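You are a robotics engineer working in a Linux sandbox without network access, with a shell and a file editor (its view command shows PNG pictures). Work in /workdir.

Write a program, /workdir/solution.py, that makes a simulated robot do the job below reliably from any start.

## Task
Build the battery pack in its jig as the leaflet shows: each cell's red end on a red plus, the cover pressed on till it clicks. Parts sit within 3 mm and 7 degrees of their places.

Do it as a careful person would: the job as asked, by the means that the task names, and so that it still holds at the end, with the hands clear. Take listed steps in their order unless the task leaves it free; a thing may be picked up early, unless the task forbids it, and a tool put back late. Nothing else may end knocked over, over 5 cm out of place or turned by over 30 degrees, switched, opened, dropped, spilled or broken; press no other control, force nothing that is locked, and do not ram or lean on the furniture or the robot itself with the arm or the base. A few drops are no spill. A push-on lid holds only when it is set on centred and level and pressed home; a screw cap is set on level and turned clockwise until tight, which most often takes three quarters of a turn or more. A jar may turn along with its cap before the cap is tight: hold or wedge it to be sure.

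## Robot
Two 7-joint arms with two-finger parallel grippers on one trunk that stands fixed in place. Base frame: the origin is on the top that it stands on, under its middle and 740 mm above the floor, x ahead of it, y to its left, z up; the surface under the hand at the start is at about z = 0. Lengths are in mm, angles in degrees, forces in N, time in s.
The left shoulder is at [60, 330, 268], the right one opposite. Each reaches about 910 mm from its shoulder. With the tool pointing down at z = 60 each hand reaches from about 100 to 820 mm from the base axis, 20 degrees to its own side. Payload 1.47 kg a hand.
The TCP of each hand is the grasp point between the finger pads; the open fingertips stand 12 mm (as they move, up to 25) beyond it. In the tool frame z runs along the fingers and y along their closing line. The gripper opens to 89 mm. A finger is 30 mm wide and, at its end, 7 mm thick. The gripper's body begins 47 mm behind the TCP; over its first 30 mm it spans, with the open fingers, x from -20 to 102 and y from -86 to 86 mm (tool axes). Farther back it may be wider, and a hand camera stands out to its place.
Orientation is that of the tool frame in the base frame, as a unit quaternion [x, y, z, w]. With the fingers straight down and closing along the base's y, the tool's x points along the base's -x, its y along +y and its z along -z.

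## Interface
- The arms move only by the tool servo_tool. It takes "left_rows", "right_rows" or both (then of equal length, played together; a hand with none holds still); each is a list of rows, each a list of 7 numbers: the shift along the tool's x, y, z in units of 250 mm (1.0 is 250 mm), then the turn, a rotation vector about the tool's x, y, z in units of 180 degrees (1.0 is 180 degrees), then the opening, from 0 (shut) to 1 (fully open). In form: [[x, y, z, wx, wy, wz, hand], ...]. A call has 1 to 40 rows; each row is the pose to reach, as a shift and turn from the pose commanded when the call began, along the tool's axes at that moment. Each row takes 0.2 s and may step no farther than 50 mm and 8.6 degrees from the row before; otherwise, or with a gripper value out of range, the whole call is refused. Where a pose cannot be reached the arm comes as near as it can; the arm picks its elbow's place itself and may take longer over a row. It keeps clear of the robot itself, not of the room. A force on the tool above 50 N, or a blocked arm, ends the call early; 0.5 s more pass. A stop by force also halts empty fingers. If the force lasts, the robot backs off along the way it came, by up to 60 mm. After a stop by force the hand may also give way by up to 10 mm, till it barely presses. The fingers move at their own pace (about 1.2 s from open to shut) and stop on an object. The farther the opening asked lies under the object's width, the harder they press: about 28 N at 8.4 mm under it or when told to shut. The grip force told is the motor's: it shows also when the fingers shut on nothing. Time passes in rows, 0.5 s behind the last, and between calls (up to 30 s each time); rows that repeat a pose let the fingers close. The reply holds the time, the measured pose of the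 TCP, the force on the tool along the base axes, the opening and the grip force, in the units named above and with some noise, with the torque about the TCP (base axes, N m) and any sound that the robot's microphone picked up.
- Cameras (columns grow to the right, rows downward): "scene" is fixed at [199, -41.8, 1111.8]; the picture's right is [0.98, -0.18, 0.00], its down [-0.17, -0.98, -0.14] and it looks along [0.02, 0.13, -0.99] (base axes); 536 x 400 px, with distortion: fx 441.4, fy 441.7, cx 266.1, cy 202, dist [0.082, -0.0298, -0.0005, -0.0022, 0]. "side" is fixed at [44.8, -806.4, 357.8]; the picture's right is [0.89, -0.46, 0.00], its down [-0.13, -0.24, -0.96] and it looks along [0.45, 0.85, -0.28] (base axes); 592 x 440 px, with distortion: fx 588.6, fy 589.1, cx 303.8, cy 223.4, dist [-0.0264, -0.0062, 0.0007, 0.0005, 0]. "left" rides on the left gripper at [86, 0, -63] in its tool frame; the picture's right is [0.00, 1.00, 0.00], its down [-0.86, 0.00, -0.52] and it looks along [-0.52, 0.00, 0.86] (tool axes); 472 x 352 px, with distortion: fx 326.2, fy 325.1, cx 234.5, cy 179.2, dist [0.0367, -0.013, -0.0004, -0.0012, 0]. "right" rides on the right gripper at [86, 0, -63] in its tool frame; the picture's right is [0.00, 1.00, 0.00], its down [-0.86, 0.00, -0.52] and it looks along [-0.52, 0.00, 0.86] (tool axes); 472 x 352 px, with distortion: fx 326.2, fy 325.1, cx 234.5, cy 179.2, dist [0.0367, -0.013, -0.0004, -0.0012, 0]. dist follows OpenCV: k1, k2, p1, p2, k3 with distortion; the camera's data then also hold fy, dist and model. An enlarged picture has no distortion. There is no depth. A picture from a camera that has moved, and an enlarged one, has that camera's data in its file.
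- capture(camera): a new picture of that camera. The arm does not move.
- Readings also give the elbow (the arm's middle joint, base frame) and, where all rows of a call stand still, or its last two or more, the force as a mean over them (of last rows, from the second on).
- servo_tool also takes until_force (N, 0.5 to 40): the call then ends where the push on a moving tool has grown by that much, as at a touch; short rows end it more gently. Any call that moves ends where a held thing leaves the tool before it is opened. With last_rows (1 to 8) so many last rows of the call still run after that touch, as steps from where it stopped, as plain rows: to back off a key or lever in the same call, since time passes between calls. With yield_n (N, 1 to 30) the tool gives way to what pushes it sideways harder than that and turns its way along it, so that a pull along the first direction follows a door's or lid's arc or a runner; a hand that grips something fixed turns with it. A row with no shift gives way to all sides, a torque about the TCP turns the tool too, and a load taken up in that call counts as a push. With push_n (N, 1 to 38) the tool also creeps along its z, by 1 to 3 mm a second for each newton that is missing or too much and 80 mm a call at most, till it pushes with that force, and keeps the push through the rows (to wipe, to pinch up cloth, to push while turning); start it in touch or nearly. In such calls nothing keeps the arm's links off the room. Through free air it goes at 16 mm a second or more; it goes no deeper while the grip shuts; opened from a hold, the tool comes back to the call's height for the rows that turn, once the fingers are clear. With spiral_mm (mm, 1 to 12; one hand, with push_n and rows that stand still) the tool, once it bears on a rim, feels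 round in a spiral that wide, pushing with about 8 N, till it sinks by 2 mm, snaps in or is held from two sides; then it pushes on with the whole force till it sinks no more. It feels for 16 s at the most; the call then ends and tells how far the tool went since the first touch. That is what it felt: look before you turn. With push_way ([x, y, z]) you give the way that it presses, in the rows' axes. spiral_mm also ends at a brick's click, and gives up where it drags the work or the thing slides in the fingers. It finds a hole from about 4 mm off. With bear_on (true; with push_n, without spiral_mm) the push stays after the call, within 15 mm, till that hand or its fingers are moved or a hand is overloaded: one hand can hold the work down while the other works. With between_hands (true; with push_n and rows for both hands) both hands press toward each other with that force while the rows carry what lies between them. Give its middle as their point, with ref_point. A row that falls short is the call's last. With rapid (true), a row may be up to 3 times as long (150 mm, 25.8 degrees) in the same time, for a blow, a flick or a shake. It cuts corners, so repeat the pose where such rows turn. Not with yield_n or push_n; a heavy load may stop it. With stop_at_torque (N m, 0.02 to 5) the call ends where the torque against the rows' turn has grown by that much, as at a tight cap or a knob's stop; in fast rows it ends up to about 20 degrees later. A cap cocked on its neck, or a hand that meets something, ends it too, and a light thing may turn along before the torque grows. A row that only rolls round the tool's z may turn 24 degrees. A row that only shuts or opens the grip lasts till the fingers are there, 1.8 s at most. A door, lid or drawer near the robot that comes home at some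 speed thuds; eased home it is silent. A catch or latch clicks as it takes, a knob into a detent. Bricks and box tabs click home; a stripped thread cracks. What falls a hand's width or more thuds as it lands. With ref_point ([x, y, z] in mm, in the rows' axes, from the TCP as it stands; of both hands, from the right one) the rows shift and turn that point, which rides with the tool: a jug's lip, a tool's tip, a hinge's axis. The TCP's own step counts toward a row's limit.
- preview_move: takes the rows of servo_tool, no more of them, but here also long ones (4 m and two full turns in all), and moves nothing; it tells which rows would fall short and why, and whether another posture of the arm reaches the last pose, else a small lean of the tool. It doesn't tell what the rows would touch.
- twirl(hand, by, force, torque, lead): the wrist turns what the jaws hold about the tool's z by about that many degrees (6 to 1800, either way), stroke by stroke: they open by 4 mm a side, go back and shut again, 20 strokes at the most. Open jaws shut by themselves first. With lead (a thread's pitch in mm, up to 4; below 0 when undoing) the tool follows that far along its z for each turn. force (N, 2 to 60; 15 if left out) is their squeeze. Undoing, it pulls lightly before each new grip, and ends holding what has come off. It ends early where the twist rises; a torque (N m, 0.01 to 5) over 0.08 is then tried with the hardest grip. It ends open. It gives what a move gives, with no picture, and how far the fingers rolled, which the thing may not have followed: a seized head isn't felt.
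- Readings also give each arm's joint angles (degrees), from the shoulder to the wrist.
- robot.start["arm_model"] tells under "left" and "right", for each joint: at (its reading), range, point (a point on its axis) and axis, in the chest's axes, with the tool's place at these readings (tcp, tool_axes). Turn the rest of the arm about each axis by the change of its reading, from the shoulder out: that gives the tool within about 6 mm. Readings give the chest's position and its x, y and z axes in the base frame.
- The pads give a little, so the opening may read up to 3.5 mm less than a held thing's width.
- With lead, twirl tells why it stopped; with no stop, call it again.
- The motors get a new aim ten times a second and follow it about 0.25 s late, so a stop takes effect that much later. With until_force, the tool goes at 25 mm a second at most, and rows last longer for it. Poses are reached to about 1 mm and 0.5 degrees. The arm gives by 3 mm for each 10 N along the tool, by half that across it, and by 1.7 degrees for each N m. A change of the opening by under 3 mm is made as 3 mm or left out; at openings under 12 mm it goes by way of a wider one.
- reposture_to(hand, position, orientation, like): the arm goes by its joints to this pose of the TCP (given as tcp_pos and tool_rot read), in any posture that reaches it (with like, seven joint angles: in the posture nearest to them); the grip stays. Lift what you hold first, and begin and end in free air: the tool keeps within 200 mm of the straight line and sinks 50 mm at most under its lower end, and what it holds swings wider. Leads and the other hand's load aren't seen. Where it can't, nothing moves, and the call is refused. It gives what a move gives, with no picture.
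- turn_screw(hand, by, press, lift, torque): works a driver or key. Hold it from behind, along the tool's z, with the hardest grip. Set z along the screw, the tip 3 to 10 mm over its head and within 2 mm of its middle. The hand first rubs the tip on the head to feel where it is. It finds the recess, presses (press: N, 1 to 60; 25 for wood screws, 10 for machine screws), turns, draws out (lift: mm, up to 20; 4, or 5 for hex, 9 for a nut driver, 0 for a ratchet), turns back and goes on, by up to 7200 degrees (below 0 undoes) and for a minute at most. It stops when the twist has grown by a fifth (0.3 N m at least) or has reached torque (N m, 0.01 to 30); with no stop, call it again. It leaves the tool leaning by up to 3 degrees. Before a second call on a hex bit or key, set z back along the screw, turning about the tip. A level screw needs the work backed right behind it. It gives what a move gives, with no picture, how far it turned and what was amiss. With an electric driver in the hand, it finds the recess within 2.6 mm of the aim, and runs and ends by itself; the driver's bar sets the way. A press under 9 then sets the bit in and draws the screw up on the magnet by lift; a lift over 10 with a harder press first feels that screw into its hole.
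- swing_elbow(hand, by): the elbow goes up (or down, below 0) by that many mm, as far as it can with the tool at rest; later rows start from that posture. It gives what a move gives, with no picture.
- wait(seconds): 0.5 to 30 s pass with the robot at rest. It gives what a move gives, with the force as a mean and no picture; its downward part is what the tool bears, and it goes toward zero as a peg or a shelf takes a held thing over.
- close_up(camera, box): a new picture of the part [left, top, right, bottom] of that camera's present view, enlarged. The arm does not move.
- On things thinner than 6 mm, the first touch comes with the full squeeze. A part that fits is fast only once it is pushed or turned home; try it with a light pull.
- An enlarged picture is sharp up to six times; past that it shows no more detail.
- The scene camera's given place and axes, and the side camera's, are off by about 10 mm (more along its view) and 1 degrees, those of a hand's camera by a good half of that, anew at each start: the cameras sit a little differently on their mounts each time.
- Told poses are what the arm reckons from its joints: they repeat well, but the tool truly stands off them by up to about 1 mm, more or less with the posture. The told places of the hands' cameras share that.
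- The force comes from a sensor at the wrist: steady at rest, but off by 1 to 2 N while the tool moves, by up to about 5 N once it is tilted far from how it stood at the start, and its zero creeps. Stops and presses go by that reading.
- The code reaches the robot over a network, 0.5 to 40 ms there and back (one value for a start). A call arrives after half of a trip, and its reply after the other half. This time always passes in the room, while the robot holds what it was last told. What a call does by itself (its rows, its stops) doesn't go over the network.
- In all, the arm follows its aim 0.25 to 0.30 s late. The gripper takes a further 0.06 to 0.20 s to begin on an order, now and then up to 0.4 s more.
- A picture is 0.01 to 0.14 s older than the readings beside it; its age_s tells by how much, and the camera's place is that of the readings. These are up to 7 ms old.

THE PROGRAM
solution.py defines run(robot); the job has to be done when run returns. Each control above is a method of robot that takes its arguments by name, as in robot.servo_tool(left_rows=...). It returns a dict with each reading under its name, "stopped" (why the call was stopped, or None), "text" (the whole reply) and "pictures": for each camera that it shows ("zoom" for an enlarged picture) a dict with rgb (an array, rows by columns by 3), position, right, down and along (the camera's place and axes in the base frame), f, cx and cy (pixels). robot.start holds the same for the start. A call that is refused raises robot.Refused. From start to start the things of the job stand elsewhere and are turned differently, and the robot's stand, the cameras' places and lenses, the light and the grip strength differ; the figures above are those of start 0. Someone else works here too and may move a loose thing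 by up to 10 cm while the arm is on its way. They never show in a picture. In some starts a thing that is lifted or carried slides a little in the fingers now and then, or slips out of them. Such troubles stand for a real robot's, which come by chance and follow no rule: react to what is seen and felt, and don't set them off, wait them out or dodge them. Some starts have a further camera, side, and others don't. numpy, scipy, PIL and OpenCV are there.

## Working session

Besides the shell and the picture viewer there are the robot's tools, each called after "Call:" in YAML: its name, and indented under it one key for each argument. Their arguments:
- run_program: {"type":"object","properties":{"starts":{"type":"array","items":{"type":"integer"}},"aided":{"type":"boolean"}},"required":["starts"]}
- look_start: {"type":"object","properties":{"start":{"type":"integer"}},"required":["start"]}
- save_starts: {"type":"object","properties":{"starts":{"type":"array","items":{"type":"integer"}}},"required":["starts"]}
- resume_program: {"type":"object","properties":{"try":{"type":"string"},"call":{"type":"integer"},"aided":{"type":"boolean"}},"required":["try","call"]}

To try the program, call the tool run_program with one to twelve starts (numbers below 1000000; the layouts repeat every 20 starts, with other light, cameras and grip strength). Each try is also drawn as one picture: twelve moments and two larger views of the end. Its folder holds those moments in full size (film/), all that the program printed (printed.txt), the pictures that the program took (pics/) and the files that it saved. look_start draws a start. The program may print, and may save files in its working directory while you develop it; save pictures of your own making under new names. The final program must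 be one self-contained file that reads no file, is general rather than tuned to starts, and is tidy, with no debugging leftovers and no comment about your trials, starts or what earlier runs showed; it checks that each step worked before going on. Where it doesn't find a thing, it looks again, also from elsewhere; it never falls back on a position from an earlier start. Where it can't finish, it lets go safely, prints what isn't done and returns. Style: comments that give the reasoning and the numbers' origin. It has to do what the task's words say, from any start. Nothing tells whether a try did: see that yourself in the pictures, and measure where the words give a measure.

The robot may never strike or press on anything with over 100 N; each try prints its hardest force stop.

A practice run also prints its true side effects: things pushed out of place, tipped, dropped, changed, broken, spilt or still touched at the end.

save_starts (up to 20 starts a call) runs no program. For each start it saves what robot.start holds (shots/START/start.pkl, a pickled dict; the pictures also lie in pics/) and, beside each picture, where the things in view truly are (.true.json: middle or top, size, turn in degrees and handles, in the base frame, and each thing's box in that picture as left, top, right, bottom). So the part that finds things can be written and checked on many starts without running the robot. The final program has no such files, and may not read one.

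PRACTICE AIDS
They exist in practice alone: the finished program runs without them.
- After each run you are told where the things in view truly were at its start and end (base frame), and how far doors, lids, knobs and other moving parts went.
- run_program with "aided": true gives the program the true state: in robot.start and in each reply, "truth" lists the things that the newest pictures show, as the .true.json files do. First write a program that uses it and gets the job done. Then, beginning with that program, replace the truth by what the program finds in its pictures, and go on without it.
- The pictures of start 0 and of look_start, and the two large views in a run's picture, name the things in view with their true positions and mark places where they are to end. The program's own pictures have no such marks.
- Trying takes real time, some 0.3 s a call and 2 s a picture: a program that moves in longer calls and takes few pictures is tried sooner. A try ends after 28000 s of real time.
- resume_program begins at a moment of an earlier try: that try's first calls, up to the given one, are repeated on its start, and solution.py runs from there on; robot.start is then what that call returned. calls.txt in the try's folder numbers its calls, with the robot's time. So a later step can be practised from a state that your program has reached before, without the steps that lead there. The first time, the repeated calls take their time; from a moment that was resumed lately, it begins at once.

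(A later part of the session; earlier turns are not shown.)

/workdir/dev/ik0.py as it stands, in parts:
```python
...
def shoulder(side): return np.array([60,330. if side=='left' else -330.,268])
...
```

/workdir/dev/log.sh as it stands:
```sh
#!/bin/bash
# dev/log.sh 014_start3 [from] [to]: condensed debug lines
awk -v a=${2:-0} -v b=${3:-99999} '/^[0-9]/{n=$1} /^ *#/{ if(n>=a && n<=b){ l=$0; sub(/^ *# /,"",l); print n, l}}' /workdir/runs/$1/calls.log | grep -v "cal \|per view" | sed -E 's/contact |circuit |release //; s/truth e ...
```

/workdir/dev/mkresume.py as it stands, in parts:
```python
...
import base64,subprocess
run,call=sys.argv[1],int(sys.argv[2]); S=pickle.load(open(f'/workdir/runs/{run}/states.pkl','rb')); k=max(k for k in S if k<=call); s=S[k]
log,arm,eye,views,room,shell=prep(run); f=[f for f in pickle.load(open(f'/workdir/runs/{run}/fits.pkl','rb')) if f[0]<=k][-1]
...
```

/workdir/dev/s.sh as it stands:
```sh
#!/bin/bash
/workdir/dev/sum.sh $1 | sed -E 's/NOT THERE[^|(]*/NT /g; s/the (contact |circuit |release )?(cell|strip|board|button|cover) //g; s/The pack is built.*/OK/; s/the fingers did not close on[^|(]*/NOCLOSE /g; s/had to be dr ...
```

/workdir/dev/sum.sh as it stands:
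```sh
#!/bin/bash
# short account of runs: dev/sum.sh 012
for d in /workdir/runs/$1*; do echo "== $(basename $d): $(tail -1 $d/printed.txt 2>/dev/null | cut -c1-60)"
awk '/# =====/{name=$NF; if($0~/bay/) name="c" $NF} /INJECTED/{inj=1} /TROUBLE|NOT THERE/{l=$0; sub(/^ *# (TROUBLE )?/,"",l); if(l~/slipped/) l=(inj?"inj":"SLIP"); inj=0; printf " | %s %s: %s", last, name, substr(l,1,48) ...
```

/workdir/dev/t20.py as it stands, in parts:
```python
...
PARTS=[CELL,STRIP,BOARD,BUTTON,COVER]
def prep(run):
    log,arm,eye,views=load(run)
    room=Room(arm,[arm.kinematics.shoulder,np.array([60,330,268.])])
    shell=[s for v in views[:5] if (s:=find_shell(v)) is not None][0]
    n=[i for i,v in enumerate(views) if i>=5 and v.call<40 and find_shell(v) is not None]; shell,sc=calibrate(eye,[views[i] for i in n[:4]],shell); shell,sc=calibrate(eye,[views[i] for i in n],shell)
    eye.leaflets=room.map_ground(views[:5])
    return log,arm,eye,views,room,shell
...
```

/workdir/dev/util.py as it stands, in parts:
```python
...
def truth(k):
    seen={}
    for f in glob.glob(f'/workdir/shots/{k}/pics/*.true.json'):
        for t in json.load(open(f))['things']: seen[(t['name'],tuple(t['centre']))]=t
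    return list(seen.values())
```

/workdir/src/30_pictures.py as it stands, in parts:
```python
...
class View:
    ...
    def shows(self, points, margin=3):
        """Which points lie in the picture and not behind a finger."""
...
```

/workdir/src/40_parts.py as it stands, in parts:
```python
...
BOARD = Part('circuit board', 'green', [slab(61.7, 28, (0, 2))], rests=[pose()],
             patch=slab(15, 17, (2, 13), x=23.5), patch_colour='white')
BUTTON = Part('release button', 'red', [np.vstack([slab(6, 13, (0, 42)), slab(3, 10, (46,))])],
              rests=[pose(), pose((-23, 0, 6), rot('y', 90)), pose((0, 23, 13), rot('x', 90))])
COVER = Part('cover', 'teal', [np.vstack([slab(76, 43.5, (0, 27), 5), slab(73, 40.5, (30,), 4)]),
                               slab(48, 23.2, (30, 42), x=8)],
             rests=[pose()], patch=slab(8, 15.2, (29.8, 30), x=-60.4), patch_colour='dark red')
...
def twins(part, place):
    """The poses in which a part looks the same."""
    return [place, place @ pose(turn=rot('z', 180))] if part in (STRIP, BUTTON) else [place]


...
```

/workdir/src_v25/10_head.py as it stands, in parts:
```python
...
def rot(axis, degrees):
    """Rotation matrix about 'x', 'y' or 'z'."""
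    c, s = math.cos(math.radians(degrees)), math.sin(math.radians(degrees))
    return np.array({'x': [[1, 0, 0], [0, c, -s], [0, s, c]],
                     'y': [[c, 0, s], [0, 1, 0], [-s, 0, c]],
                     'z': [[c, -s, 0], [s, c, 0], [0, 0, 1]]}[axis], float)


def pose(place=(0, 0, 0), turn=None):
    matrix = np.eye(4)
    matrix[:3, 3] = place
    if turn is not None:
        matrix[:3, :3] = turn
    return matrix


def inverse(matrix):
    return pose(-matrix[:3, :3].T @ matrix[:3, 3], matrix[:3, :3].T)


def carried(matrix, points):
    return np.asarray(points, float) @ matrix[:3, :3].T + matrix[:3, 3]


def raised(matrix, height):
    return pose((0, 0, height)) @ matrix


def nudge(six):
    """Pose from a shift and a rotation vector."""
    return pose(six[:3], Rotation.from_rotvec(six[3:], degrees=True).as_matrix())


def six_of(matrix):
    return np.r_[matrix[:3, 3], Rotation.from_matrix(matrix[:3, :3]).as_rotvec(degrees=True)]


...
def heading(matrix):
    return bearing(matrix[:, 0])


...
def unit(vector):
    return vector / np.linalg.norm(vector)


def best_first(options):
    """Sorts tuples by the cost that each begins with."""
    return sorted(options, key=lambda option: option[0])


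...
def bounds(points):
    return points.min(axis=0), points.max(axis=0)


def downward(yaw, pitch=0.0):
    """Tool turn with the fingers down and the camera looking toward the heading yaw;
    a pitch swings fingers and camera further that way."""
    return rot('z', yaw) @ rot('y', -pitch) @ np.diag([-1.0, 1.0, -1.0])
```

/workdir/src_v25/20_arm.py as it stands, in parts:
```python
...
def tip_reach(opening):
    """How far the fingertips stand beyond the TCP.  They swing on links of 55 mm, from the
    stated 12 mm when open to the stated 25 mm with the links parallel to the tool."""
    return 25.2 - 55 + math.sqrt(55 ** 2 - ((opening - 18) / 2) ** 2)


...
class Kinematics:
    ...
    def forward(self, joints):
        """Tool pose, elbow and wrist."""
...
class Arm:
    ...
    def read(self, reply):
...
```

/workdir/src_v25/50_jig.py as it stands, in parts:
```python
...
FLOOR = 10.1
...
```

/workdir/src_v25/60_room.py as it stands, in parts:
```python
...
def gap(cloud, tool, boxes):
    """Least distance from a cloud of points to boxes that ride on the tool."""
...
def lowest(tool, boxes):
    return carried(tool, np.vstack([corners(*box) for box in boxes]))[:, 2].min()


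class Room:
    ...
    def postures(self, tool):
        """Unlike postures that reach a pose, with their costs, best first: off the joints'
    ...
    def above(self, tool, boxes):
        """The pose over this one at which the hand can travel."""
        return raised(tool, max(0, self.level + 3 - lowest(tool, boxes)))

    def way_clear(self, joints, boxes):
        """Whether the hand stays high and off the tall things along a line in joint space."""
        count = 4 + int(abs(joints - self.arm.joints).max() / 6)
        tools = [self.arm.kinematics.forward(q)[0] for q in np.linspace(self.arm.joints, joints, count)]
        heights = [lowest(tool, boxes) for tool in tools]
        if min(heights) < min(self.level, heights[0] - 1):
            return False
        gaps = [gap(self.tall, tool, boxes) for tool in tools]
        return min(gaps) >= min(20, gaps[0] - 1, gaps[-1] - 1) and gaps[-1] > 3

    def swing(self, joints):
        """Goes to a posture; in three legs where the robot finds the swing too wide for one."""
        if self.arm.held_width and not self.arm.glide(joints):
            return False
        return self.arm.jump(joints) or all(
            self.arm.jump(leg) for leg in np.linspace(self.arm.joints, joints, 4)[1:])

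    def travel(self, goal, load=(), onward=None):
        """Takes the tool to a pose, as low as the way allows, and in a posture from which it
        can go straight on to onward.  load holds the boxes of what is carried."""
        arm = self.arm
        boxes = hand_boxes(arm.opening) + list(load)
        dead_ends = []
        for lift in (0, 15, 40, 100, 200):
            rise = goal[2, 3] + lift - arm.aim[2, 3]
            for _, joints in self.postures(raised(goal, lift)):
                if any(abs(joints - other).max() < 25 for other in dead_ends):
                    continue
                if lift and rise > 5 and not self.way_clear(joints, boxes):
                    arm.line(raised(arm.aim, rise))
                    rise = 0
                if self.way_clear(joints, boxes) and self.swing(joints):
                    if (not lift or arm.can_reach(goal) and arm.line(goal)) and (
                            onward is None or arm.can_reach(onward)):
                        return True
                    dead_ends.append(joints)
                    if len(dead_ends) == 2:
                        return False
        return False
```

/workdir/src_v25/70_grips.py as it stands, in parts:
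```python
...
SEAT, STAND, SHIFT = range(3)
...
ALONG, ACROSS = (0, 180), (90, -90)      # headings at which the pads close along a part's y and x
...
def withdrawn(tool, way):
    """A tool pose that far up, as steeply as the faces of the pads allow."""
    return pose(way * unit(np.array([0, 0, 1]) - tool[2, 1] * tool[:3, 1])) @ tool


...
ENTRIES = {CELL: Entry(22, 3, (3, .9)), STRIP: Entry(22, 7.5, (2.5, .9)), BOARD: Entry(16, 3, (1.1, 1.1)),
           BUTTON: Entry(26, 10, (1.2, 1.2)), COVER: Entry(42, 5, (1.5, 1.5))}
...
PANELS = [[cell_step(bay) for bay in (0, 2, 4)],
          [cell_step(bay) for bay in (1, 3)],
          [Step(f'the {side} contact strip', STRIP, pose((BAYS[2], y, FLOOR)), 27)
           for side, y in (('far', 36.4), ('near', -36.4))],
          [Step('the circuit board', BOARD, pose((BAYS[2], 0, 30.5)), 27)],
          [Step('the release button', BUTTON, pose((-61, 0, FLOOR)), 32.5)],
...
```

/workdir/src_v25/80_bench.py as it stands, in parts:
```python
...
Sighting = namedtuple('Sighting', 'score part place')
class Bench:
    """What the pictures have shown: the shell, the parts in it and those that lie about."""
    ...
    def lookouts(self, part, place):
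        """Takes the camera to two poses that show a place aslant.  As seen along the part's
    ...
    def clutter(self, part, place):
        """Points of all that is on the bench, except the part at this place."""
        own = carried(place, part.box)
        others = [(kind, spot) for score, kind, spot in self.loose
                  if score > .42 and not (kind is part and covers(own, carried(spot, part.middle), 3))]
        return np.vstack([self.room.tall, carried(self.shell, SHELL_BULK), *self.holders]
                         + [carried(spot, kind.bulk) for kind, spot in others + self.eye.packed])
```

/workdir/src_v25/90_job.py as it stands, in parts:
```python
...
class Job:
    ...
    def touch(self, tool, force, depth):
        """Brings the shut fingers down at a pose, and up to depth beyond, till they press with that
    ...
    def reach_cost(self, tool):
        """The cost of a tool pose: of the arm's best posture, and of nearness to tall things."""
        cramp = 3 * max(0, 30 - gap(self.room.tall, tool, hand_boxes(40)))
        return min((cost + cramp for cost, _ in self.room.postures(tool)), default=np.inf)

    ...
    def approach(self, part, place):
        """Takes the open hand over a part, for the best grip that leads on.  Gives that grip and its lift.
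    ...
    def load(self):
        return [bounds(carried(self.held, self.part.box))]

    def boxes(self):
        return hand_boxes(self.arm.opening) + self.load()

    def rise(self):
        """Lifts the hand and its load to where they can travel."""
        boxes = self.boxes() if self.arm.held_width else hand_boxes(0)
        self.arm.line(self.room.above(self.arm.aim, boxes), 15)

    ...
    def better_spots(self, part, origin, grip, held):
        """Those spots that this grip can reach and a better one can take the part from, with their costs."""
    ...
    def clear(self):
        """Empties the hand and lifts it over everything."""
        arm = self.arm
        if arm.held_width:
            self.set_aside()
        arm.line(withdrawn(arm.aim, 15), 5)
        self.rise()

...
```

Call:
run_program:
  starts: [203,209,303,305,311,317,321,329]

```text
start 203: the program ran to its end; ended at 748 s after 525 calls; force stops 0; side effects: none; picture: runs/027_start203/film.png
truly, at the start (base frame, mm): battery cell middle [292.0, 216.0, 15.0], turned -81.0 degrees; battery cell middle [298.0, 184.0, 15.0], turned -81.0 degrees; battery cell middle [303.0, 151.0, 15.0], turned -81.0 degrees; battery cell middle [308.0, 118.0, 15.0], turned -81.0 degrees; battery cell middle [313.0, 86.0, 15.0], turned -81.0 degrees; contact strip middle [392.0, 130.0, 20.0], turned -81.0 degrees; contact strip middle [432.0, 136.0, 20.0], turned -81.0 degrees; circuit board middle [433.0, -169.0, 7.0], turned -97.0 degrees; release button middle [175.0, -184.0, 23.0], turned 78.0 degrees; battery cover middle [232.0, -395.0, 21.0], turned 76.0 degrees; battery leaflet middle [608.0, 34.0, 133.0], turned -84.0 degrees; battery lower shell middle [308.0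, -76.0, 22.0], turned -81.0 degrees
truly, at the end (base frame, mm): battery cell middle [313.0, -106.0, 19.0], turned 99.0 degrees; battery cell middle [307.0, -63.0, 19.0], turned 99.0 degrees; battery cell middle [317.0, -129.0, 19.0], turned -81.0 degrees; battery cell middle [310.0, -85.0, 19.0], turned -82.0 degrees; battery cell middle [302.0, -41.0, 19.0], turned -81.0 degrees; contact strip middle [345.0, -79.0, 26.0], turned -81.0 degrees; contact strip middle [273.0, -90.0, 26.0], turned -81.0 degrees; circuit board middle [310.0, -85.0, 37.0], turned -81.0 degrees; release button middle [299.0, -16.0, 33.0], turned -81.0 degrees; battery cover middle [308.0, -76.0, 39.0], turned -81.0 degrees; battery lower shell middle [308.0, -76.0, 22.0], turned -81.0 degrees; battery leaflet middle [608.0, 34.0, 133.0], turned -84.0 degrees
The pack is built and its cover has clicked.

start 209: the program ran to its end; ended at 740 s after 517 calls; force stops 0; side effects: none; picture: runs/027_start209/film.png
truly, at the start (base frame, mm): battery cell middle [292.0, 216.0, 15.0], turned -81.0 degrees; battery cell middle [298.0, 184.0, 15.0], turned -81.0 degrees; battery cell middle [303.0, 151.0, 15.0], turned -81.0 degrees; battery cell middle [308.0, 118.0, 15.0], turned -81.0 degrees; battery cell middle [313.0, 86.0, 15.0], turned -81.0 degrees; contact strip middle [392.0, 130.0, 20.0], turned -81.0 degrees; contact strip middle [432.0, 136.0, 20.0], turned -81.0 degrees; circuit board middle [435.0, -143.0, 7.0], turned 86.0 degrees; release button middle [184.0, -24.0, 23.0], turned 29.0 degrees; battery cover middle [296.0, -314.0, 21.0], turned 159.0 degrees; battery lower shell middle [308.0, -76.0, 22.0], turned -81.0 degrees; battery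 leaflet middle [616.0, -31.0, 133.0], turned -80.0 degrees
truly, at the end (base frame, mm): battery cell middle [313.0, -106.0, 19.0], turned 99.0 degrees; battery cell middle [306.0, -62.0, 19.0], turned 99.0 degrees; battery cell middle [317.0, -128.0, 19.0], turned -81.0 degrees; battery cell middle [310.0, -84.0, 19.0], turned -81.0 degrees; battery cell middle [303.0, -40.0, 19.0], turned -81.0 degrees; contact strip middle [346.0, -79.0, 26.0], turned -81.0 degrees; contact strip middle [273.0, -90.0, 26.0], turned -81.0 degrees; circuit board middle [310.0, -84.0, 37.0], turned -81.0 degrees; release button middle [299.0, -15.0, 33.0], turned -81.0 degrees; battery cover middle [308.0, -76.0, 39.0], turned -81.0 degrees; battery lower shell middle [308.0, -76.0, 22.0], turned -81.0 degrees; battery leaflet middle [616.0, -31.0, 133.0], turned -80.0 degrees
The pack is built and its cover has clicked.

start 303: the program ran to its end; ended at 742 s after 526 calls; force stops 0; side effects: none; picture: runs/027_start303/film.png
truly, at the start (base frame, mm): battery cell middle [292.0, 216.0, 15.0], turned -81.0 degrees; battery cell middle [298.0, 184.0, 15.0], turned -81.0 degrees; battery cell middle [303.0, 151.0, 15.0], turned -81.0 degrees; battery cell middle [308.0, 118.0, 15.0], turned -81.0 degrees; battery cell middle [313.0, 86.0, 15.0], turned -81.0 degrees; contact strip middle [392.0, 130.0, 20.0], turned -81.0 degrees; contact strip middle [432.0, 136.0, 20.0], turned -81.0 degrees; circuit board middle [433.0, -169.0, 7.0], turned -97.0 degrees; release button middle [175.0, -184.0, 23.0], turned 78.0 degrees; battery cover middle [232.0, -395.0, 21.0], turned 76.0 degrees; battery leaflet middle [608.0, 34.0, 133.0], turned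 -84.0 degrees; battery lower shell middle [308.0, -76.0, 22.0], turned -81.0 degrees
truly, at the end (base frame, mm): battery cell middle [313.0, -107.0, 19.0], turned 100.0 degrees; battery cell middle [306.0, -63.0, 19.0], turned 99.0 degrees; battery cell middle [317.0, -129.0, 19.0], turned -81.0 degrees; battery cell middle [309.0, -84.0, 19.0], turned -81.0 degrees; battery cell middle [303.0, -41.0, 19.0], turned -81.0 degrees; contact strip middle [345.0, -79.0, 26.0], turned -81.0 degrees; contact strip middle [273.0, -90.0, 26.0], turned -81.0 degrees; circuit board middle [309.0, -85.0, 37.0], turned -81.0 degrees; release button middle [299.0, -16.0, 33.0], turned 99.0 degrees; battery cover middle [308.0, -76.0, 39.0], turned -81.0 degrees; battery lower shell middle [308.0, -76.0, 22.0], turned -81.0 degrees; battery leaflet middle [608.0, 34.0, 133.0], turned -84.0 degrees
The pack is built and its cover has clicked.

start 305: the program ran to its end; ended at 728 s after 519 calls; force stops 0; side effects: none; picture: runs/027_start305/film.png
truly, at the start (base frame, mm): battery cell middle [242.0, 316.0, 15.0], turned -81.0 degrees; battery cell middle [248.0, 284.0, 15.0], turned -81.0 degrees; battery cell middle [253.0, 251.0, 15.0], turned -81.0 degrees; battery cell middle [258.0, 218.0, 15.0], turned -81.0 degrees; battery cell middle [263.0, 186.0, 15.0], turned -81.0 degrees; contact strip middle [342.0, 230.0, 20.0], turned -81.0 degrees; contact strip middle [382.0, 236.0, 20.0], turned -81.0 degrees; circuit board middle [463.0, -228.0, 7.0], turned 178.0 degrees; release button middle [250.0, 135.0, 23.0], turned -31.0 degrees; battery cover middle [164.0, -143.0, 21.0], turned -20.0 degrees; battery leaflet middle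 [552.0, 141.0, 133.0], turned -79.0 degrees; battery lower shell middle [258.0, 24.0, 22.0], turned -81.0 degrees
truly, at the end (base frame, mm): battery cell middle [257.0, 37.0, 19.0], turned 99.0 degrees; battery cell middle [266.0, -29.0, 19.0], turned -81.0 degrees; battery cell middle [260.0, 16.0, 19.0], turned -81.0 degrees; battery cell middle [253.0, 60.0, 19.0], turned -81.0 degrees; contact strip middle [296.0, 21.0, 26.0], turned -81.0 degrees; contact strip middle [223.0, 10.0, 26.0], turned -81.0 degrees; circuit board middle [260.0, 16.0, 37.0], turned -81.0 degrees; release button middle [249.0, 84.0, 33.0], turned -81.0 degrees; battery cover middle [258.0, 24.0, 39.0], turned -81.0 degrees; battery lower shell middle [258.0, 24.0, 22.0], turned -81.0 degrees; battery leaflet middle [552.0, 141.0, 133.0], turned -79.0 degrees
The pack is built and its cover has clicked.

start 311: the program ran to its end; ended at 811 s after 570 calls; force stops 0; side effects: none; picture: runs/027_start311/film.png
truly, at the start (base frame, mm): battery cell middle [292.0, 266.0, 15.0], turned -81.0 degrees; battery cell middle [298.0, 234.0, 15.0], turned -81.0 degrees; battery cell middle [303.0, 201.0, 15.0], turned -81.0 degrees; battery cell middle [308.0, 168.0, 15.0], turned -81.0 degrees; battery cell middle [312.0, 135.0, 15.0], turned -82.0 degrees; contact strip middle [392.0, 180.0, 20.0], turned -81.0 degrees; contact strip middle [432.0, 186.0, 20.0], turned -81.0 degrees; circuit board middle [490.0, -315.0, 7.0], turned -94.0 degrees; release button middle [197.0, -83.0, 23.0], turned 93.0 degrees; battery cover middle [246.0, -277.0, 21.0], turned -127.0 degrees; battery lower shell middle [308.0, -26.0, 22.0], turned -81.0 degrees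; battery leaflet middle [616.0, 34.0, 133.0], turned -82.0 degrees
truly, at the end (base frame, mm): battery cell middle [306.0, -12.0, 19.0], turned 99.0 degrees; battery cell middle [314.0, -57.0, 19.0], turned 99.0 degrees; battery cell middle [317.0, -78.0, 19.0], turned -81.0 degrees; battery cell middle [310.0, -34.0, 19.0], turned -81.0 degrees; battery cell middle [304.0, 10.0, 19.0], turned -81.0 degrees; contact strip middle [346.0, -29.0, 26.0], turned -81.0 degrees; contact strip middle [274.0, -40.0, 26.0], turned -81.0 degrees; circuit board middle [310.0, -34.0, 37.0], turned -81.0 degrees; release button middle [300.0, 35.0, 33.0], turned 99.0 degrees; battery cover middle [309.0, -25.0, 39.0], turned -81.0 degrees; battery lower shell middle [309.0, -25.0, 22.0], turned -81.0 degrees; battery leaflet middle [616.0, 34.0, 133.0], turned -82.0 degrees
The pack is built and its cover has clicked.

start 317: the program ran to its end; ended at 1075 s after 691 calls; force stops 0; side effects: none; picture: runs/027_start317/film.png
truly, at the start (base frame, mm): battery cell middle [292.0, 216.0, 15.0], turned -81.0 degrees; battery cell middle [298.0, 184.0, 15.0], turned -81.0 degrees; battery cell middle [303.0, 151.0, 15.0], turned -81.0 degrees; battery cell middle [308.0, 118.0, 15.0], turned -81.0 degrees; battery cell middle [313.0, 86.0, 15.0], turned -81.0 degrees; contact strip middle [392.0, 130.0, 20.0], turned -81.0 degrees; contact strip middle [432.0, 136.0, 20.0], turned -81.0 degrees; circuit board middle [505.0, -398.0, 7.0], turned -130.0 degrees; release button middle [435.0, -105.0, 23.0], turned -104.0 degrees; battery cover middle [324.0, -301.0, 21.0], turned -55.0 degrees; battery leaflet middle [617.0, -24.0, 133.0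], turned -79.0 degrees; battery lower shell middle [308.0, -76.0, 22.0], turned -81.0 degrees
truly, at the end (base frame, mm): battery cell middle [306.0, -62.0, 19.0], turned 99.0 degrees; battery cell middle [317.0, -129.0, 19.0], turned -81.0 degrees; battery cell middle [310.0, -84.0, 19.0], turned -81.0 degrees; battery cell middle [303.0, -41.0, 19.0], turned -81.0 degrees; battery cell middle [313.0, -106.0, 19.0], turned -81.0 degrees; contact strip middle [345.0, -79.0, 26.0], turned -81.0 degrees; contact strip middle [274.0, -90.0, 26.0], turned -81.0 degrees; circuit board middle [310.0, -84.0, 37.0], turned -81.0 degrees; release button middle [298.0, -16.0, 33.0], turned -81.0 degrees; battery cover middle [308.0, -76.0, 39.0], turned -81.0 degrees; battery lower shell middle [308.0, -76.0, 22.0], turned -81.0 degrees; battery leaflet middle [617.0, -24.0, 133.0], turned -79.0 degrees
The pack is built and its cover has clicked.

start 321: the program ran to its end; ended at 1482 s after 871 calls; force stops 0; side effects: none; picture: runs/027_start321/film.png
truly, at the start (base frame, mm): battery cell middle [242.0, 216.0, 15.0], turned -81.0 degrees; battery cell middle [248.0, 184.0, 15.0], turned -81.0 degrees; battery cell middle [253.0, 151.0, 15.0], turned -81.0 degrees; battery cell middle [258.0, 118.0, 15.0], turned -81.0 degrees; battery cell middle [264.0, 86.0, 15.0], turned -81.0 degrees; contact strip middle [342.0, 130.0, 20.0], turned -81.0 degrees; contact strip middle [382.0, 136.0, 20.0], turned -81.0 degrees; circuit board middle [498.0, -396.0, 7.0], turned -78.0 degrees; release button middle [375.0, -18.0, 23.0], turned -162.0 degrees; battery cover middle [206.0, -315.0, 21.0], turned 105.0 degrees; battery leaflet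 middle [542.0, -24.0, 133.0], turned -91.0 degrees; battery lower shell middle [258.0, -76.0, 22.0], turned -81.0 degrees
truly, at the end (base frame, mm): battery cell middle [263.0, -107.0, 19.0], turned 99.0 degrees; battery cell middle [255.0, -63.0, 19.0], turned 99.0 degrees; battery cell middle [266.0, -129.0, 19.0], turned -81.0 degrees; battery cell middle [259.0, -85.0, 19.0], turned -80.0 degrees; battery cell middle [252.0, -40.0, 19.0], turned -81.0 degrees; contact strip middle [296.0, -79.0, 26.0], turned -81.0 degrees; contact strip middle [223.0, -91.0, 26.0], turned -81.0 degrees; circuit board middle [599.0, -370.0, 7.0], turned -90.0 degrees; release button middle [375.0, -18.0, 23.0], turned -162.0 degrees; battery cover middle [206.0, -315.0, 21.0], turned 105.0 degrees; battery leaflet middle [542.0, -24.0, 133.0], turned -91.0 degrees; short breaker point middle [399.0, -708.0, 84.0], turned -81.0 degrees
Not done: the circuit board, the release button, the cover

start 329: the program ran to its end; ended at 747 s after 516 calls; force stops 0; side effects: none; picture: runs/027_start329/film.png
truly, at the start (base frame, mm): battery cell middle [292.0, 216.0, 15.0], turned -81.0 degrees; battery cell middle [298.0, 184.0, 15.0], turned -81.0 degrees; battery cell middle [303.0, 151.0, 15.0], turned -81.0 degrees; battery cell middle [308.0, 118.0, 15.0], turned -81.0 degrees; battery cell middle [313.0, 86.0, 15.0], turned -81.0 degrees; contact strip middle [392.0, 130.0, 20.0], turned -81.0 degrees; contact strip middle [432.0, 136.0, 20.0], turned -81.0 degrees; circuit board middle [435.0, -143.0, 7.0], turned 86.0 degrees; release button middle [184.0, -24.0, 23.0], turned 29.0 degrees; battery cover middle [296.0, -314.0,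 21.0], turned 159.0 degrees; battery lower shell middle [308.0, -76.0, 22.0], turned -81.0 degrees; battery leaflet middle [616.0, -31.0, 133.0], turned -80.0 degrees
truly, at the end (base frame, mm): battery cell middle [313.0, -107.0, 19.0], turned 99.0 degrees; battery cell middle [306.0, -62.0, 19.0], turned 99.0 degrees; battery cell middle [317.0, -129.0, 19.0], turned -81.0 degrees; battery cell middle [310.0, -85.0, 19.0], turned -81.0 degrees; battery cell middle [303.0, -41.0, 19.0], turned -81.0 degrees; contact strip middle [345.0, -79.0, 26.0], turned -81.0 degrees; contact strip middle [274.0, -91.0, 26.0], turned -81.0 degrees; circuit board middle [311.0, -84.0, 37.0], turned -81.0 degrees; release button middle [299.0, -15.0, 33.0], turned 99.0 degrees; battery cover middle [309.0, -76.0, 39.0], turned -81.0 degrees; battery lower shell middle [309.0, -76.0, 22.0], turned -81.0 degrees; battery leaflet middle [616.0, -31.0, 133.0], turned -80.0 degrees
The pack is built and its cover has clicked.
```

```bash
cd /workdir && W=400 dev/s.sh 027; W=170 dev/log.sh 027_start321 345 520 | head -30
```

```text
== 027_start203: OK

  extra:
== 027_start209: OK

  extra:
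== 027_start303: OK

  extra: board 2
== 027_start305: OK

  extra:
== 027_start311: OK
 | 201 c2: SLIP
  extra: strip 1 c4 1 cover 1
== 027_start317: OK
 | 76 c1: SLIP | 247 c2: SLIP | 292 c2: SLIP | 376 c4: SLIP
  extra:
== 027_start321: Not done: the circuit board, the release button, the cover
 | 435 board: Trouble('the way into its seat is blocked') | 472 board: Trouble('the contact strips are out of reach') | 506 board: Trouble('the contact strips are out of reach') | 543 board: Trouble('the contact strips are out of reach') | 580 board: Trouble('the contact strips are out of reach') | 617 board: Trouble('the contact strips are out of reach') | 651 board: Trouble('the contact strips a
  extra:
== 027_start329: OK

  extra:
350 locate strip 0.74 
350 SEAT [-0.59 0.26 -0.54 -0.08 0.05 -0.24]
350 ===== the board
361 locate board 0.54 
375 STEADY [(36.82), (36.81)] 0.0
384 grip 0 34 0 0.0 0.01
387 near board 0.0 [0. 0. 0. 0. 0. 0.] 
395 locate board 0.4 
398 grip 0 34 0 0.0 0.00
401 near board 0.87 [-0.3 -0.23 -0.02 -0. 0.01 -0.25] 
408 hand board 0.96 [-0.4 0.33 0.09 0.13 -0.01 -0.22] 
414 ASIDE
414 spots [(-172, [600.0, -371.0, 0.0], -90, 0), (-172, [600.0, -411.0, 0.0], -90, 0), (-171, [600.0, -450.0, 0.0], -90, 0)]
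421 hand board 0.86 [-0.83 0.1 0.7 -0.04 0.02 -0.01] 
424 lowered (0, 0) [0.02 -0.02 -0.92] 0 [-0.6 0. 1.]
435 locate board 0.56 
435 TROUBLE Trouble('the way into its seat is blocked')
435 ===== the board
457 loose [board 0.76 [599, -371, 6] -90 0] [cover 0.63 [207, -314, 21] 103 0] [button 0.80 [374, -18, 23] 22 0] [button 0.45 [391, -20, 6] -74 90]
468 locate board 0.58 
472 TROUBLE Trouble('the strips are out of reach')
472 ===== the board
491 loose [board 0.76 [600, -371, 6] -90 0] [cover 0.58 [208, -318, 21] 104 0] [button 0.86 [375, -18, 23] 19 0]
502 locate board 0.59 
506 TROUBLE Trouble('the strips are out of reach')
506 ===== the board
```

```bash
cd /workdir && awk '/^[0-9]/{n=$1} (n>=361 && n<=366)||(n>=396 && n<=417)||(n>=464&&n<=475)' runs/027_start321/calls.log | grep -v "#\|close_u\|wait" | sed -E 's/ f \[[^]]*\]//; s/ +/ /g' | cut -c1-230
```

```text
362 servo t 480.6 [482.6, -378.1, 141.5] w 0.0 21.9 q [-5, -2, -2, 134, 0, 48, -154] 
363 servo t 481.8 [481.9, -377.9, 178.9] w 0.0 22.1 q [-5, -5, -2, 131, 0, 54, -153] 
364 repos t 483.3 [258.3, -78.5, 179.7] w 0.0 22.2 q [27, -29, 23, 150, 13, 57, -148] 
365 preview every row is in reach
366 servo t 484.8 [258.9, -79.1, 79.4] w 0.0 21.7 q [25, -14, 29, 158, 12, 35, -146] 
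396 servo t 530.1 [517.6, -381.9, 142.0] w 43.5 0.0 q [-9, 5, 3, 126, 0, 49, -63] 
397 repos t 532.0 [578.0, -466.7, 78.9] w 43.5 0.0 q [-16, 23, 1, 112, -1, 44, -119] 
398 preview every row is in reach
399 servo {'until_force': 8} t 534.0 [578.5, -466.5, 45.0] w 43.5 0.1 q [-16, 27, 1, 113, -1, 40, -119] 
402 servo t 535.9 [578.6, -466.7, 40.6] w 43.5 0.2 q [-16, 28, 1, 113, -1, 39, -119] 
403 servo {'until_force': 5} t 537.1 [578.1, -466.2, 34.8] w 43.5 0.0 q [-16, 28, 1, 113, -1, 38, -119] 
404 servo {'until_force': 3} t 538.9 [578.1, -466.3, 29.2] w 43.5 0.2 q [-16, 29, 1, 113, -1, 38, -119] 
405 servo t 540.0 [578.1, -466.3, 29.3] w 34.0 23.1 q [-16, 29, 1, 113, -1, 38, -119] 
409 servo t 543.6 [578.0, -466.4, 53.5] w 34.0 22.8 q [-16, 26, 2, 113, -1, 41, -119] 
410 servo t 544.8 [578.0, -466.5, 84.8] w 34.0 23.3 q [-16, 23, 2, 112, -1, 45, -119] 
411 servo t 545.6 [577.6, -466.5, 99.3] w 34.0 23.1 q [-17, 21, 2, 112, -1, 47, -119] 
412 servo t 546.5 [578.1, -466.6, 125.2] w 34.0 23.2 q [-17, 19, 2, 110, -1, 51, -119] 
413 servo t 547.7 [577.6, -466.8, 185.1] w 34.0 23.1 q [-17, 15, 2, 106, -1, 60, -119] 
414 servo t 549.1 [578.0, -466.7, 284.8] w 34.0 23.2 q [-17, 11, 2, 94, 0, 75, -119] 
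415 servo t 550.7 [578.1, -466.8, 284.8] w 34.0 22.5 q [-17, 11, 2, 94, 0, 75, -119] 
416 servo t 554.5 [599.5, -394.1, 85.1] w 34.0 22.7 q [-10, 24, 3, 110, -2, 46, -96] 
417 repos t 555.3 [599.4, -394.4, 85.2] w 34.0 22.9 q [-8, 24, 1, 110, -1, 46, -96] 
466 repos t 643.6 [577.6, -382.2, 141.9] w 88.8 0.1 q [-5, 15, -1, 113, 0, 52, 128] 
469 servo t 649.1 [577.8, -382.2, 141.9] w 0.0 21.7 q [-5, 15, -1, 113, 0, 52, 128] 
470 servo t 650.2 [578.0, -382.6, 179.1] w 0.0 22.1 q [-5, 12, -1, 110, 0, 58, 128] 
471 servo t 651.7 [577.4, -382.4, 279.5] w 0.0 22.2 q [-4, 8, -2, 99, 0, 73, 128] 
472 servo t 652.5 [577.6, -382.4, 279.5] w 0.0 22.0 q [-4, 8, -2, 99, 0, 73, 128] 
473 servo t 654.2 [577.3, -382.7, 294.4] w 0.0 21.9 q [-4, 8, -2, 96, 0, 76, 128] 
474 servo t 655.0 [577.5, -382.7, 294.4] w 0.0 21.3 q [-4, 8, -2, 96, 0, 76, 128] 
```

```bash
cd /workdir && grep -n "way_clear" src/*.py; python3 - <<'EOF'
p='src/60_room.py'; s=open(p).read()
a=s.index("    def way_clear(self"); b=s.index("    def swing(self")
s=s[:a]+'''    def way_clear(self, legs, boxes):
        """Whether the hand stays high and off the tall things along lines in joint space."""
        tools = [self.arm.kinematics.forward(q)[0] for first, last in itertools.pairwise([self.arm.joints, *legs])
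                 for q in np.linspace(first, last, 4 + int(abs(last - first).max() / 6))]
        heights = [lowest(tool, boxes) for tool in tools]
        if min(heights) < min(self.level, heights[0] - 1):
            return False
        gaps = [gap(self.tall, tool, boxes) for tool in tools]
        return min(gaps) >= min(20, gaps[0] - 1, gaps[-1] - 1) and gaps[-1] > 3

    def route(self, joints, boxes, inward):
        """The postures by which the hand gets to this one, or none if that way is not clear.  A line
        in joint space bulges toward the leaflet, so its middle may be drawn inward, toward the shoulder."""
        kinematics, legs = self.arm.kinematics, [joints]
        if inward:
            middle = (self.arm.joints + joints) / 2
            tool = kinematics.forward(middle)[0]
            tool[:2, 3] += inward * unit((kinematics.shoulder - tool[:3, 3])[:2])
            legs = sorted(kinematics.postures(tool), key=lambda q: abs(q - middle).sum())[:1] + legs
        return legs if self.way_clear(legs, boxes) else []

'''+s[b:]
print(s[s.index("    def travel(self"):])
open(p,'w').write(s)
EOF
```

```text
src/60_room.py:89:    def way_clear(self, joints, boxes):
src/60_room.py:117:                if lift and rise > 5 and not self.way_clear(joints, boxes):
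src/60_room.py:120:                if self.way_clear(joints, boxes) and self.swing(joints):
    def travel(self, goal, load=(), onward=None):
        """Takes the tool to a pose, as low as the way allows, and in a posture from which it
        can go straight on to onward.  load holds the boxes of what is carried."""
        arm = self.arm
        boxes = hand_boxes(arm.opening) + list(load)
        dead_ends = []
        for lift in (0, 15, 40, 100, 200):
            rise = goal[2, 3] + lift - arm.aim[2, 3]
            for _, joints in self.postures(raised(goal, lift)):
                if any(abs(joints - other).max() < 25 for other in dead_ends):
                    continue
                if lift and rise > 5 and not self.way_clear(joints, boxes):
                    arm.line(raised(arm.aim, rise))
                    rise = 0
                if self.way_clear(joints, boxes) and self.swing(joints):
                    if (not lift or arm.can_reach(goal) and arm.line(goal)) and (
                            onward is None or arm.can_reach(onward)):
                        return True
                    dead_ends.append(joints)
                    if len(dead_ends) == 2:
                        return False
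        return False
```

```bash
cd /workdir && python3 - <<'EOF'
p='src/60_room.py'; s=open(p).read()
for old,new in [("        for lift in (0, 15, 40, 100, 200):\n","        for lift, inward in ((0, 0), (15, 0), (40, 0), (40, 80), (40, 160), (100, 0), (200, 0), (200, 80), (200, 160)):\n"),
("not self.way_clear(joints, boxes):\n                    arm.line","not self.route(joints, boxes, inward):\n                    arm.line"),
("                if self.way_clear(joints, boxes) and self.swing(joints):\n","                if (legs := self.route(joints, boxes, inward)) and all(self.swing(leg) for leg in legs):\n")]:
    assert old in s; s=s.replace(old,new)
open(p,'w').write(s)
EOF
cat > dev/t46.py <<'EOF'
# planning with displaced parts, on a kinematic stand-in for the robot: t46.py run count seed
__name__='x'; exec(open('/workdir/dev/t20.py').read())
run=sys.argv[1]; rng=np.random.default_rng(int(sys.argv[3])+int(run.split('start')[1]))
log,arm,eye,views,room,shell=prep(run); K=arm.kinematics
st=pickle.load(open(f'/workdir/runs/{run}/states.pkl','rb')); st=st[min(st)]; shell=st['shell']; room.tall=st['tall']; room.covered=st['covered']
P={p.name:p for p in PARTS}; T=truth(int(run.split('start')[1])%20)
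def follow(goal):
    q=arm.joints; six=six_of(inverse(arm.aim)@goal); n=1+int(np.linalg.norm(six[:3])/100)
    for k in range(1,n+1):
        c=K.postures(arm.aim@nudge(six*k/n))
        if not c: return None
        b=min(c,key=lambda r:abs(r-q).sum())
        if abs(b-q).max()>45: return None
        q=b
    return q
def setq(q): arm.joints=q; arm.aim=arm.tool=K.forward(q)[0]; return True
def line(goal,*a,**k):
    q=follow(goal); return q is not None and setq(q)
def opening(w): arm.opening=arm.aim_opening=min(w,89)
arm.line=line; arm.jump=arm.glide=setq; arm.can_reach=lambda g:follow(g) is not None; arm.set_opening=opening
job=Job.__new__(Job); job.arm,job.eye,job.room=arm,eye,room; b=job.bench=Bench(arm,eye,room); b.shell=shell; b.holders=st['holders']; job.barred=[]; job.grooves=[]; job.to_do=[]
seats={p[0].part:shell@p[0].seat for p in PANELS}
home={part:pose((*t['centre'][:2],0),rot('z',t['yaw'])) for part in (BOARD,BUTTON,COVER) for t in T if t['name'].endswith(part.name.split()[-1])}
bad=0;N=0
for part in home:
  for k in range(int(sys.argv[2])):
    b.loose=[Sighting(.7,p,q) for p,q in home.items() if p is not part]; b.balked=[]; job.barred=[]
    for _ in range(99):
        a=rng.uniform(0,360); place=pose(rot('z',a)[:,0]*rng.uniform(70,100))@home[part]@pose(turn=rot('z',rng.uniform(-25,25)))
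        if gap(b.clutter(part,place),place,[(part.low-(0,0,9),part.high)])>12 and carried(place,part.box)[:,0].min()>-50: break
    room.level=BUTTON.high[2]+6+FLOOR*(part is not BOARD); arm.held_width=None; opening(89); N+=1
    out=[]
    seen=max(v.shows(carried(place,part.box)).mean() for v in views[:5])
    if seen<.7: out.append('seen %.1f'%seen)
    over=shell@pose((0,0,150),downward(0)); setq(room.postures(over)[0][1])
    n=sum(1 for _ in b.lookouts(part,place))
    if n<2: out.append(f'lookouts {n}')
    tools=[shell@pose((3,0,37+tip_reach(0)),downward(y)) for y in ACROSS]
    if not any(job.touch(t,3,0) for t in sorted(tools,key=job.reach_cost)): out.append('STEADY')
    job.rise()
    try:
        grip,lift=job.approach(part,place); tool=withdrawn(place@grip.tool,lift); line(tool)
        job.part,job.grip,job.held=part,grip,inverse(tool)@place; arm.held_width=arm.opening=grip.width; job.rise()
        if grip.use!=SEAT: out.append('regrip')
        else:
            seat=min(twins(part,seats[part]),key=lambda t:job.reach_cost(t@inverse(job.held))); tool=seat@inverse(job.held)
            if not room.travel(room.above(tool,job.boxes()),job.load(),raised(tool,ENTRIES[part].lead)): out.append('CARRY')
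    except Trouble as e: out.append('APPROACH')
    if out: print(run[9:],part.name.split()[-1],place[:2,3].round(),round(heading(place)),out,flush=True)
print(run[9:],'done',N)
EOF
ls runs/*/states.pkl | sed 's/runs\///; s/\/states.pkl//' | grep "^02" | awk -F_start '{r[$2%20]=$0} END{for(k in r) print r[k]}' | sort > dev/runs20.txt; wc -l < dev/runs20.txt; time (cat dev/runs20.txt | timeout 570 xargs -P 2 -I{} python3 dev/t46.py {} 6 0 > dev/plan.txt 2>&1); grep -c done dev/plan.txt; grep -v done dev/plan.txt | cut -c1-120 | head -60
```

```text
20
17
106 button [116. -38.] -46 ['regrip']
106 button [120.  16.] -41 ['regrip']
Traceback (most recent call last):
  File "/workdir/dev/t46.py", line 5, in <module>
    st=pickle.load(open(f'/workdir/runs/{run}/states.pkl','rb')); st=st[min(st)]; shell=st['shell']; room.tall=st['tall'
                                                                        ~~~^^^^
ValueError: min() iterable argument is empty
102 cover [ 208. -418.] 170 ['regrip']
Traceback (most recent call last):
  File "/workdir/dev/t46.py", line 5, in <module>
    st=pickle.load(open(f'/workdir/runs/{run}/states.pkl','rb')); st=st[min(st)]; shell=st['shell']; room.tall=st['tall'
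                                                                        ~~~^^^^
ValueError: min() iterable argument is empty
Traceback (most recent call last):
  File "/workdir/dev/t46.py", line 5, in <module>
    st=pickle.load(open(f'/workdir/runs/{run}/states.pkl','rb')); st=st[min(st)]; shell=st['shell']; room.tall=st['tall'
                                                                        ~~~^^^^
ValueError: min() iterable argument is empty
113 cover [ 214. -372.] -116 ['regrip']
113 cover [ 226. -376.] -150 ['regrip']
115 cover [ 228. -274.] 152 ['regrip']
115 cover [ 211. -423.] 160 ['regrip']
120 cover [  74. -176.] -172 ['seen 0.5', 'regrip']
120 cover [  62. -171.] -169 ['seen 0.5', 'regrip']
130 cover [ 211. -422.] -174 ['regrip']
116 cover [ 203. -236.] -51 ['regrip']
116 cover [ 199. -266.] -46 ['regrip']
118 cover [ 193. -376.] 72 ['regrip']
116 cover [ 189. -254.] -54 ['regrip']
12 board [ 622. -217.] 170 ['STEADY', 'regrip']
12 board [ 648. -242.] 179 ['lookouts 1']
12 board [ 583. -214.] -168 ['CARRY']
39 cover [  45. -168.] 16 ['seen 0.5', 'regrip']
12 button [ 127. -168.] -94 ['regrip']
39 cover [ 77. -86.] 30 ['seen 0.6', 'regrip']
12 button [ 182. -206.] -74 ['regrip']
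39 cover [  44. -135.] 13 ['seen 0.5']
303 button [  91. -185.] 71 ['regrip']
303 button [ 100. -199.] 73 ['regrip']
303 button [ 157. -271.] 94 ['regrip']
303 button [ 126. -254.] 94 ['regrip']
305 cover [  86. -177.] -6 ['seen 0.5', 'regrip']
305 cover [  85. -130.] 0 ['seen 0.5']
303 cover [ 199. -303.] 90 ['regrip']
317 cover [ 236. -345.] -74 ['regrip']
311 cover [ 232. -362.] -145 ['regrip']
311 cover [ 232. -372.] -131 ['regrip']
329 button [ 87. -43.] 37 ['regrip']
329 button [96. 22.] 51 ['regrip']
329 cover [ 233. -361.] 156 ['regrip']
329 cover [ 227. -293.] 168 ['regrip']
321 cover [ 181. -248.] 110 ['regrip']
329 cover [ 210. -265.] 146 ['regrip']
321 cover [ 167. -242.] 119 ['regrip']
real	3m26.466s
user	6m41.801s
sys	0m1.952s
```

```bash
cd /workdir && python3 - <<'EOF'
s=open('dev/t46.py').read()
a=s.index("bad=0;N=0")
s=s[:a]+'''def attempt(part,place,first):
    out=[]; arm.held_width=None; opening(89)
    n=sum(1 for _ in b.lookouts(part,place))
    if n<2: out.append(f'lookouts {n}')
    if first:
        tools=[shell@pose((3,0,37+tip_reach(0)),downward(y)) for y in ACROSS]
        if not any(job.touch(t,3,0) for t in sorted(tools,key=job.reach_cost)): return out+['STEADY'],None
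        job.rise()
    try: grip,lift=job.approach(part,place)
    except Trouble as e: return out+['APPROACH '+str(e)[-12:]],None
    tool=withdrawn(place@grip.tool,lift); line(tool)
    job.part,job.grip,job.held=part,grip,inverse(tool)@place; arm.held_width=arm.opening=grip.width; job.rise()
    def carry(seat):
        tool=seat@inverse(job.held); return room.travel(room.above(tool,job.boxes()),job.load(),raised(tool,ENTRIES[part].lead))
    if grip.use==SEAT:
        if carry(min(twins(part,seats[part]),key=lambda t:job.reach_cost(t@inverse(job.held)))): return out+['ok'],None
        out.append('CARRY')
    for _,spot in best_first(list(itertools.islice(job.better_spots(part,place,grip,job.held),10)))[:4]:
        job.rise()
        if carry(spot): return out+['aside'],spot
    return out+['NOSPOT'],None
def trial(part,place):
    b.loose=[Sighting(.7,p,q) for p,q in home.items() if p is not part]; b.balked=[]; job.barred=[]
    room.level=BUTTON.high[2]+6+FLOOR*(part is not BOARD); setq(room.postures(shell@pose((0,0,150),downward(0)))[0][1]); out=[]; spot=place
    for k in range(4):
        o,spot=attempt(part,spot,k==0); out+=o
        if spot is None: break
    return out
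if len(sys.argv)<=4:
  N=0
  for part in home:
    for k in range(int(sys.argv[2])):
        b.loose=[Sighting(.7,p,q) for p,q in home.items() if p is not part]
        for _ in range(99):
            a=rng.uniform(0,360); place=pose(rot('z',a)[:,0]*rng.uniform(70,100))@home[part]@pose(turn=rot('z',rng.uniform(-25,25)))
            if gap(b.clutter(part,place),place,[(part.low-(0,0,9),part.high)])>12 and carried(place,part.box)[:,0].min()>-50: break
        out=trial(part,place); N+=1
        if out not in(['ok'],['aside','ok']): print(run,part.name.split()[-1],place[:2,3].round(),round(heading(place)),out,flush=True)
  print(run[9:],'done',N)
else:
    part=[p for p in PARTS if sys.argv[4] in p.name][0]; x,y,h=map(float,sys.argv[5:8])
    wc=room.way_clear
    def spy(legs,boxes):
        tools=[K.forward(q)[0] for f,l in itertools.pairwise([arm.joints,*legs]) for q in np.linspace(f,l,7)]
        r=wc(legs,boxes); print(len(legs),r,tools[0][:3,3].round(),tools[-1][:3,3].round(),'q7',round(arm.joints[6]),round(legs[-1][6]),'gap',[round(gap(room.tall,t,boxes)) for t in tools],'low',round(min(lowest(t,boxes) for t in tools))); return r
    room.way_clear=spy; print(bounds(room.tall[len(room.body):][room.tall[len(room.body):][:,1]>-400]))
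    print(trial(part,pose((x,y,0),rot('z',h))))
'''
open('dev/t46.py','w').write(s)
EOF
python3 dev/t46.py 024_start12 0 0 board 583 -214 -168 | cut -c1-160 | uniq | head -34 | awk 'NR<9 || NR%3==0'; python3 dev/t46.py 024_start12 0 0 board 583 -214 -168 | tail -1; python3 dev/t46.py 024_start12 0 0 board 622 -217 170 | cut -c1-160 | uniq | awk 'NR<5 || NR%8==0' | head -14
```

```text
(array([ 486.1 , -155.32,    0.  ]), array([695.65, 271.67, 280.  ]))
1 False [308. -76. 150.] [ 556. -266.  121.] q7 -53 101 gap [156, 122, 60, 16, 11, 35, 69] low 104
1 False [308. -76. 150.] [ 556. -266.  121.] q7 -53 105 gap [156, 120, 58, 14, 8, 38, 69] low 104
1 False [308. -76. 150.] [ 556. -266.  121.] q7 -53 113 gap [156, 118, 52, 10, 5, 42, 69] low 93
1 False [308. -76. 150.] [ 556. -266.  136.] q7 -53 105 gap [156, 121, 59, 17, 12, 37, 70] low 118
1 False [308. -76. 150.] [ 556. -266.  136.] q7 -53 101 gap [156, 123, 62, 18, 15, 34, 70] low 116
1 False [308. -76. 150.] [ 556. -266.  136.] q7 -53 109 gap [156, 120, 57, 14, 11, 41, 70] low 112
1 False [308. -76. 150.] [ 556. -266.  161.] q7 -53 105 gap [156, 123, 63, 21, 19, 36, 72] low 133
1 False [308. -76. 161.] [ 556. -266.  161.] q7 -53 105 gap [160, 126, 66, 24, 19, 36, 72] low 138
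2 True [308. -76. 161.] [ 556. -266.  161.] q7 -53 105 gap [160, 149, 144, 127, 107, 98, 93, 93, 88, 70, 40, 41, 71, 72] low 140
1 False [ 551. -254.  125.] [308. -79.  79.] q7 -96 -148 gap [35, 18, 31, 59, 100, 133, 145] low 55
1 False [ 551. -254.  125.] [308. -79.  94.] q7 -96 -152 gap [35, 20, 33, 64, 105, 139, 145] low 70
1 False [ 551. -254.  125.] [308. -79. 119.] q7 -96 -152 gap [35, 19, 35, 68, 110, 145, 145] low 95
1 False [308. -79.  79.] [ 560. -219.   79.] q7 -144 1 gap [145, 129, 82, 33, 2, 0, 1] low 55
1 False [308. -79.  79.] [ 560. -219.   94.] q7 -144 1 gap [145, 130, 83, 35, 3, 0, 2] low 56
1 False [308. -79.  94.] [ 560. -219.   94.] q7 -144 13 gap [145, 133, 86, 38, 2, 0, 2] low 63
1 False [308. -79. 119.] [ 560. -219.  119.] q7 -144 -7 gap [145, 141, 95, 45, 8, 0, 1] low 93
['CARRY', 'aside', 'ok']
(array([ 486.1 , -155.32,    0.  ]), array([695.65, 271.67, 280.  ]))
1 False [308. -76. 150.] [ 577. -255.  121.] q7 -53 132 gap [156, 122, 53, 13, 0, 22, 46] low 104
1 False [308. -76. 150.] [ 577. -255.  121.] q7 -53 140 gap [156, 120, 50, 9, 0, 22, 46] low 100
1 False [308. -76. 150.] [ 577. -255.  121.] q7 -53 124 gap [156, 123, 56, 12, 0, 21, 46] low 102
1 False [308. -76. 150.] [ 577. -255.  161.] q7 -53 136 gap [156, 123, 57, 17, 2, 31, 47] low 135
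1 False [ 577. -242.  125.] [308. -79.  79.] q7 -33 32 gap [36, 0, 0, 5, 37, 76, 119] low 45
2 False [ 577. -242.  125.] [308. -79. 119.] q7 -33 36 gap [36, 10, 0, 5, 22, 45, 72, 72, 79, 87, 96, 107, 118, 130] low 47
1 False [ 577. -242.  179.] [308. -79. 179.] q7 -33 24 gap [36, 0, 0, 11, 48, 95, 147] low 94
2 False [ 577. -242.  279.] [308. -79. 279.] q7 -29 48 gap [70, 1, 0, 2, 23, 54, 93, 93, 115, 137, 155, 167, 174, 176] low 99
1 False [ 577. -242.  279.] [308. -79.  94.] q7 -29 -152 gap [70, 0, 29, 57, 98, 134, 145] low 64
2 False [ 577. -242.  279.] [308. -79. 119.] q7 -29 -144 gap [70, 0, 29, 84, 130, 166, 152, 152, 166, 164, 158, 149, 145, 145] low 47
1 False [ 577. -242.  279.] [308. -79. 279.] q7 -29 -132 gap [70, 0, 30, 69, 127, 186, 156] low 136
```

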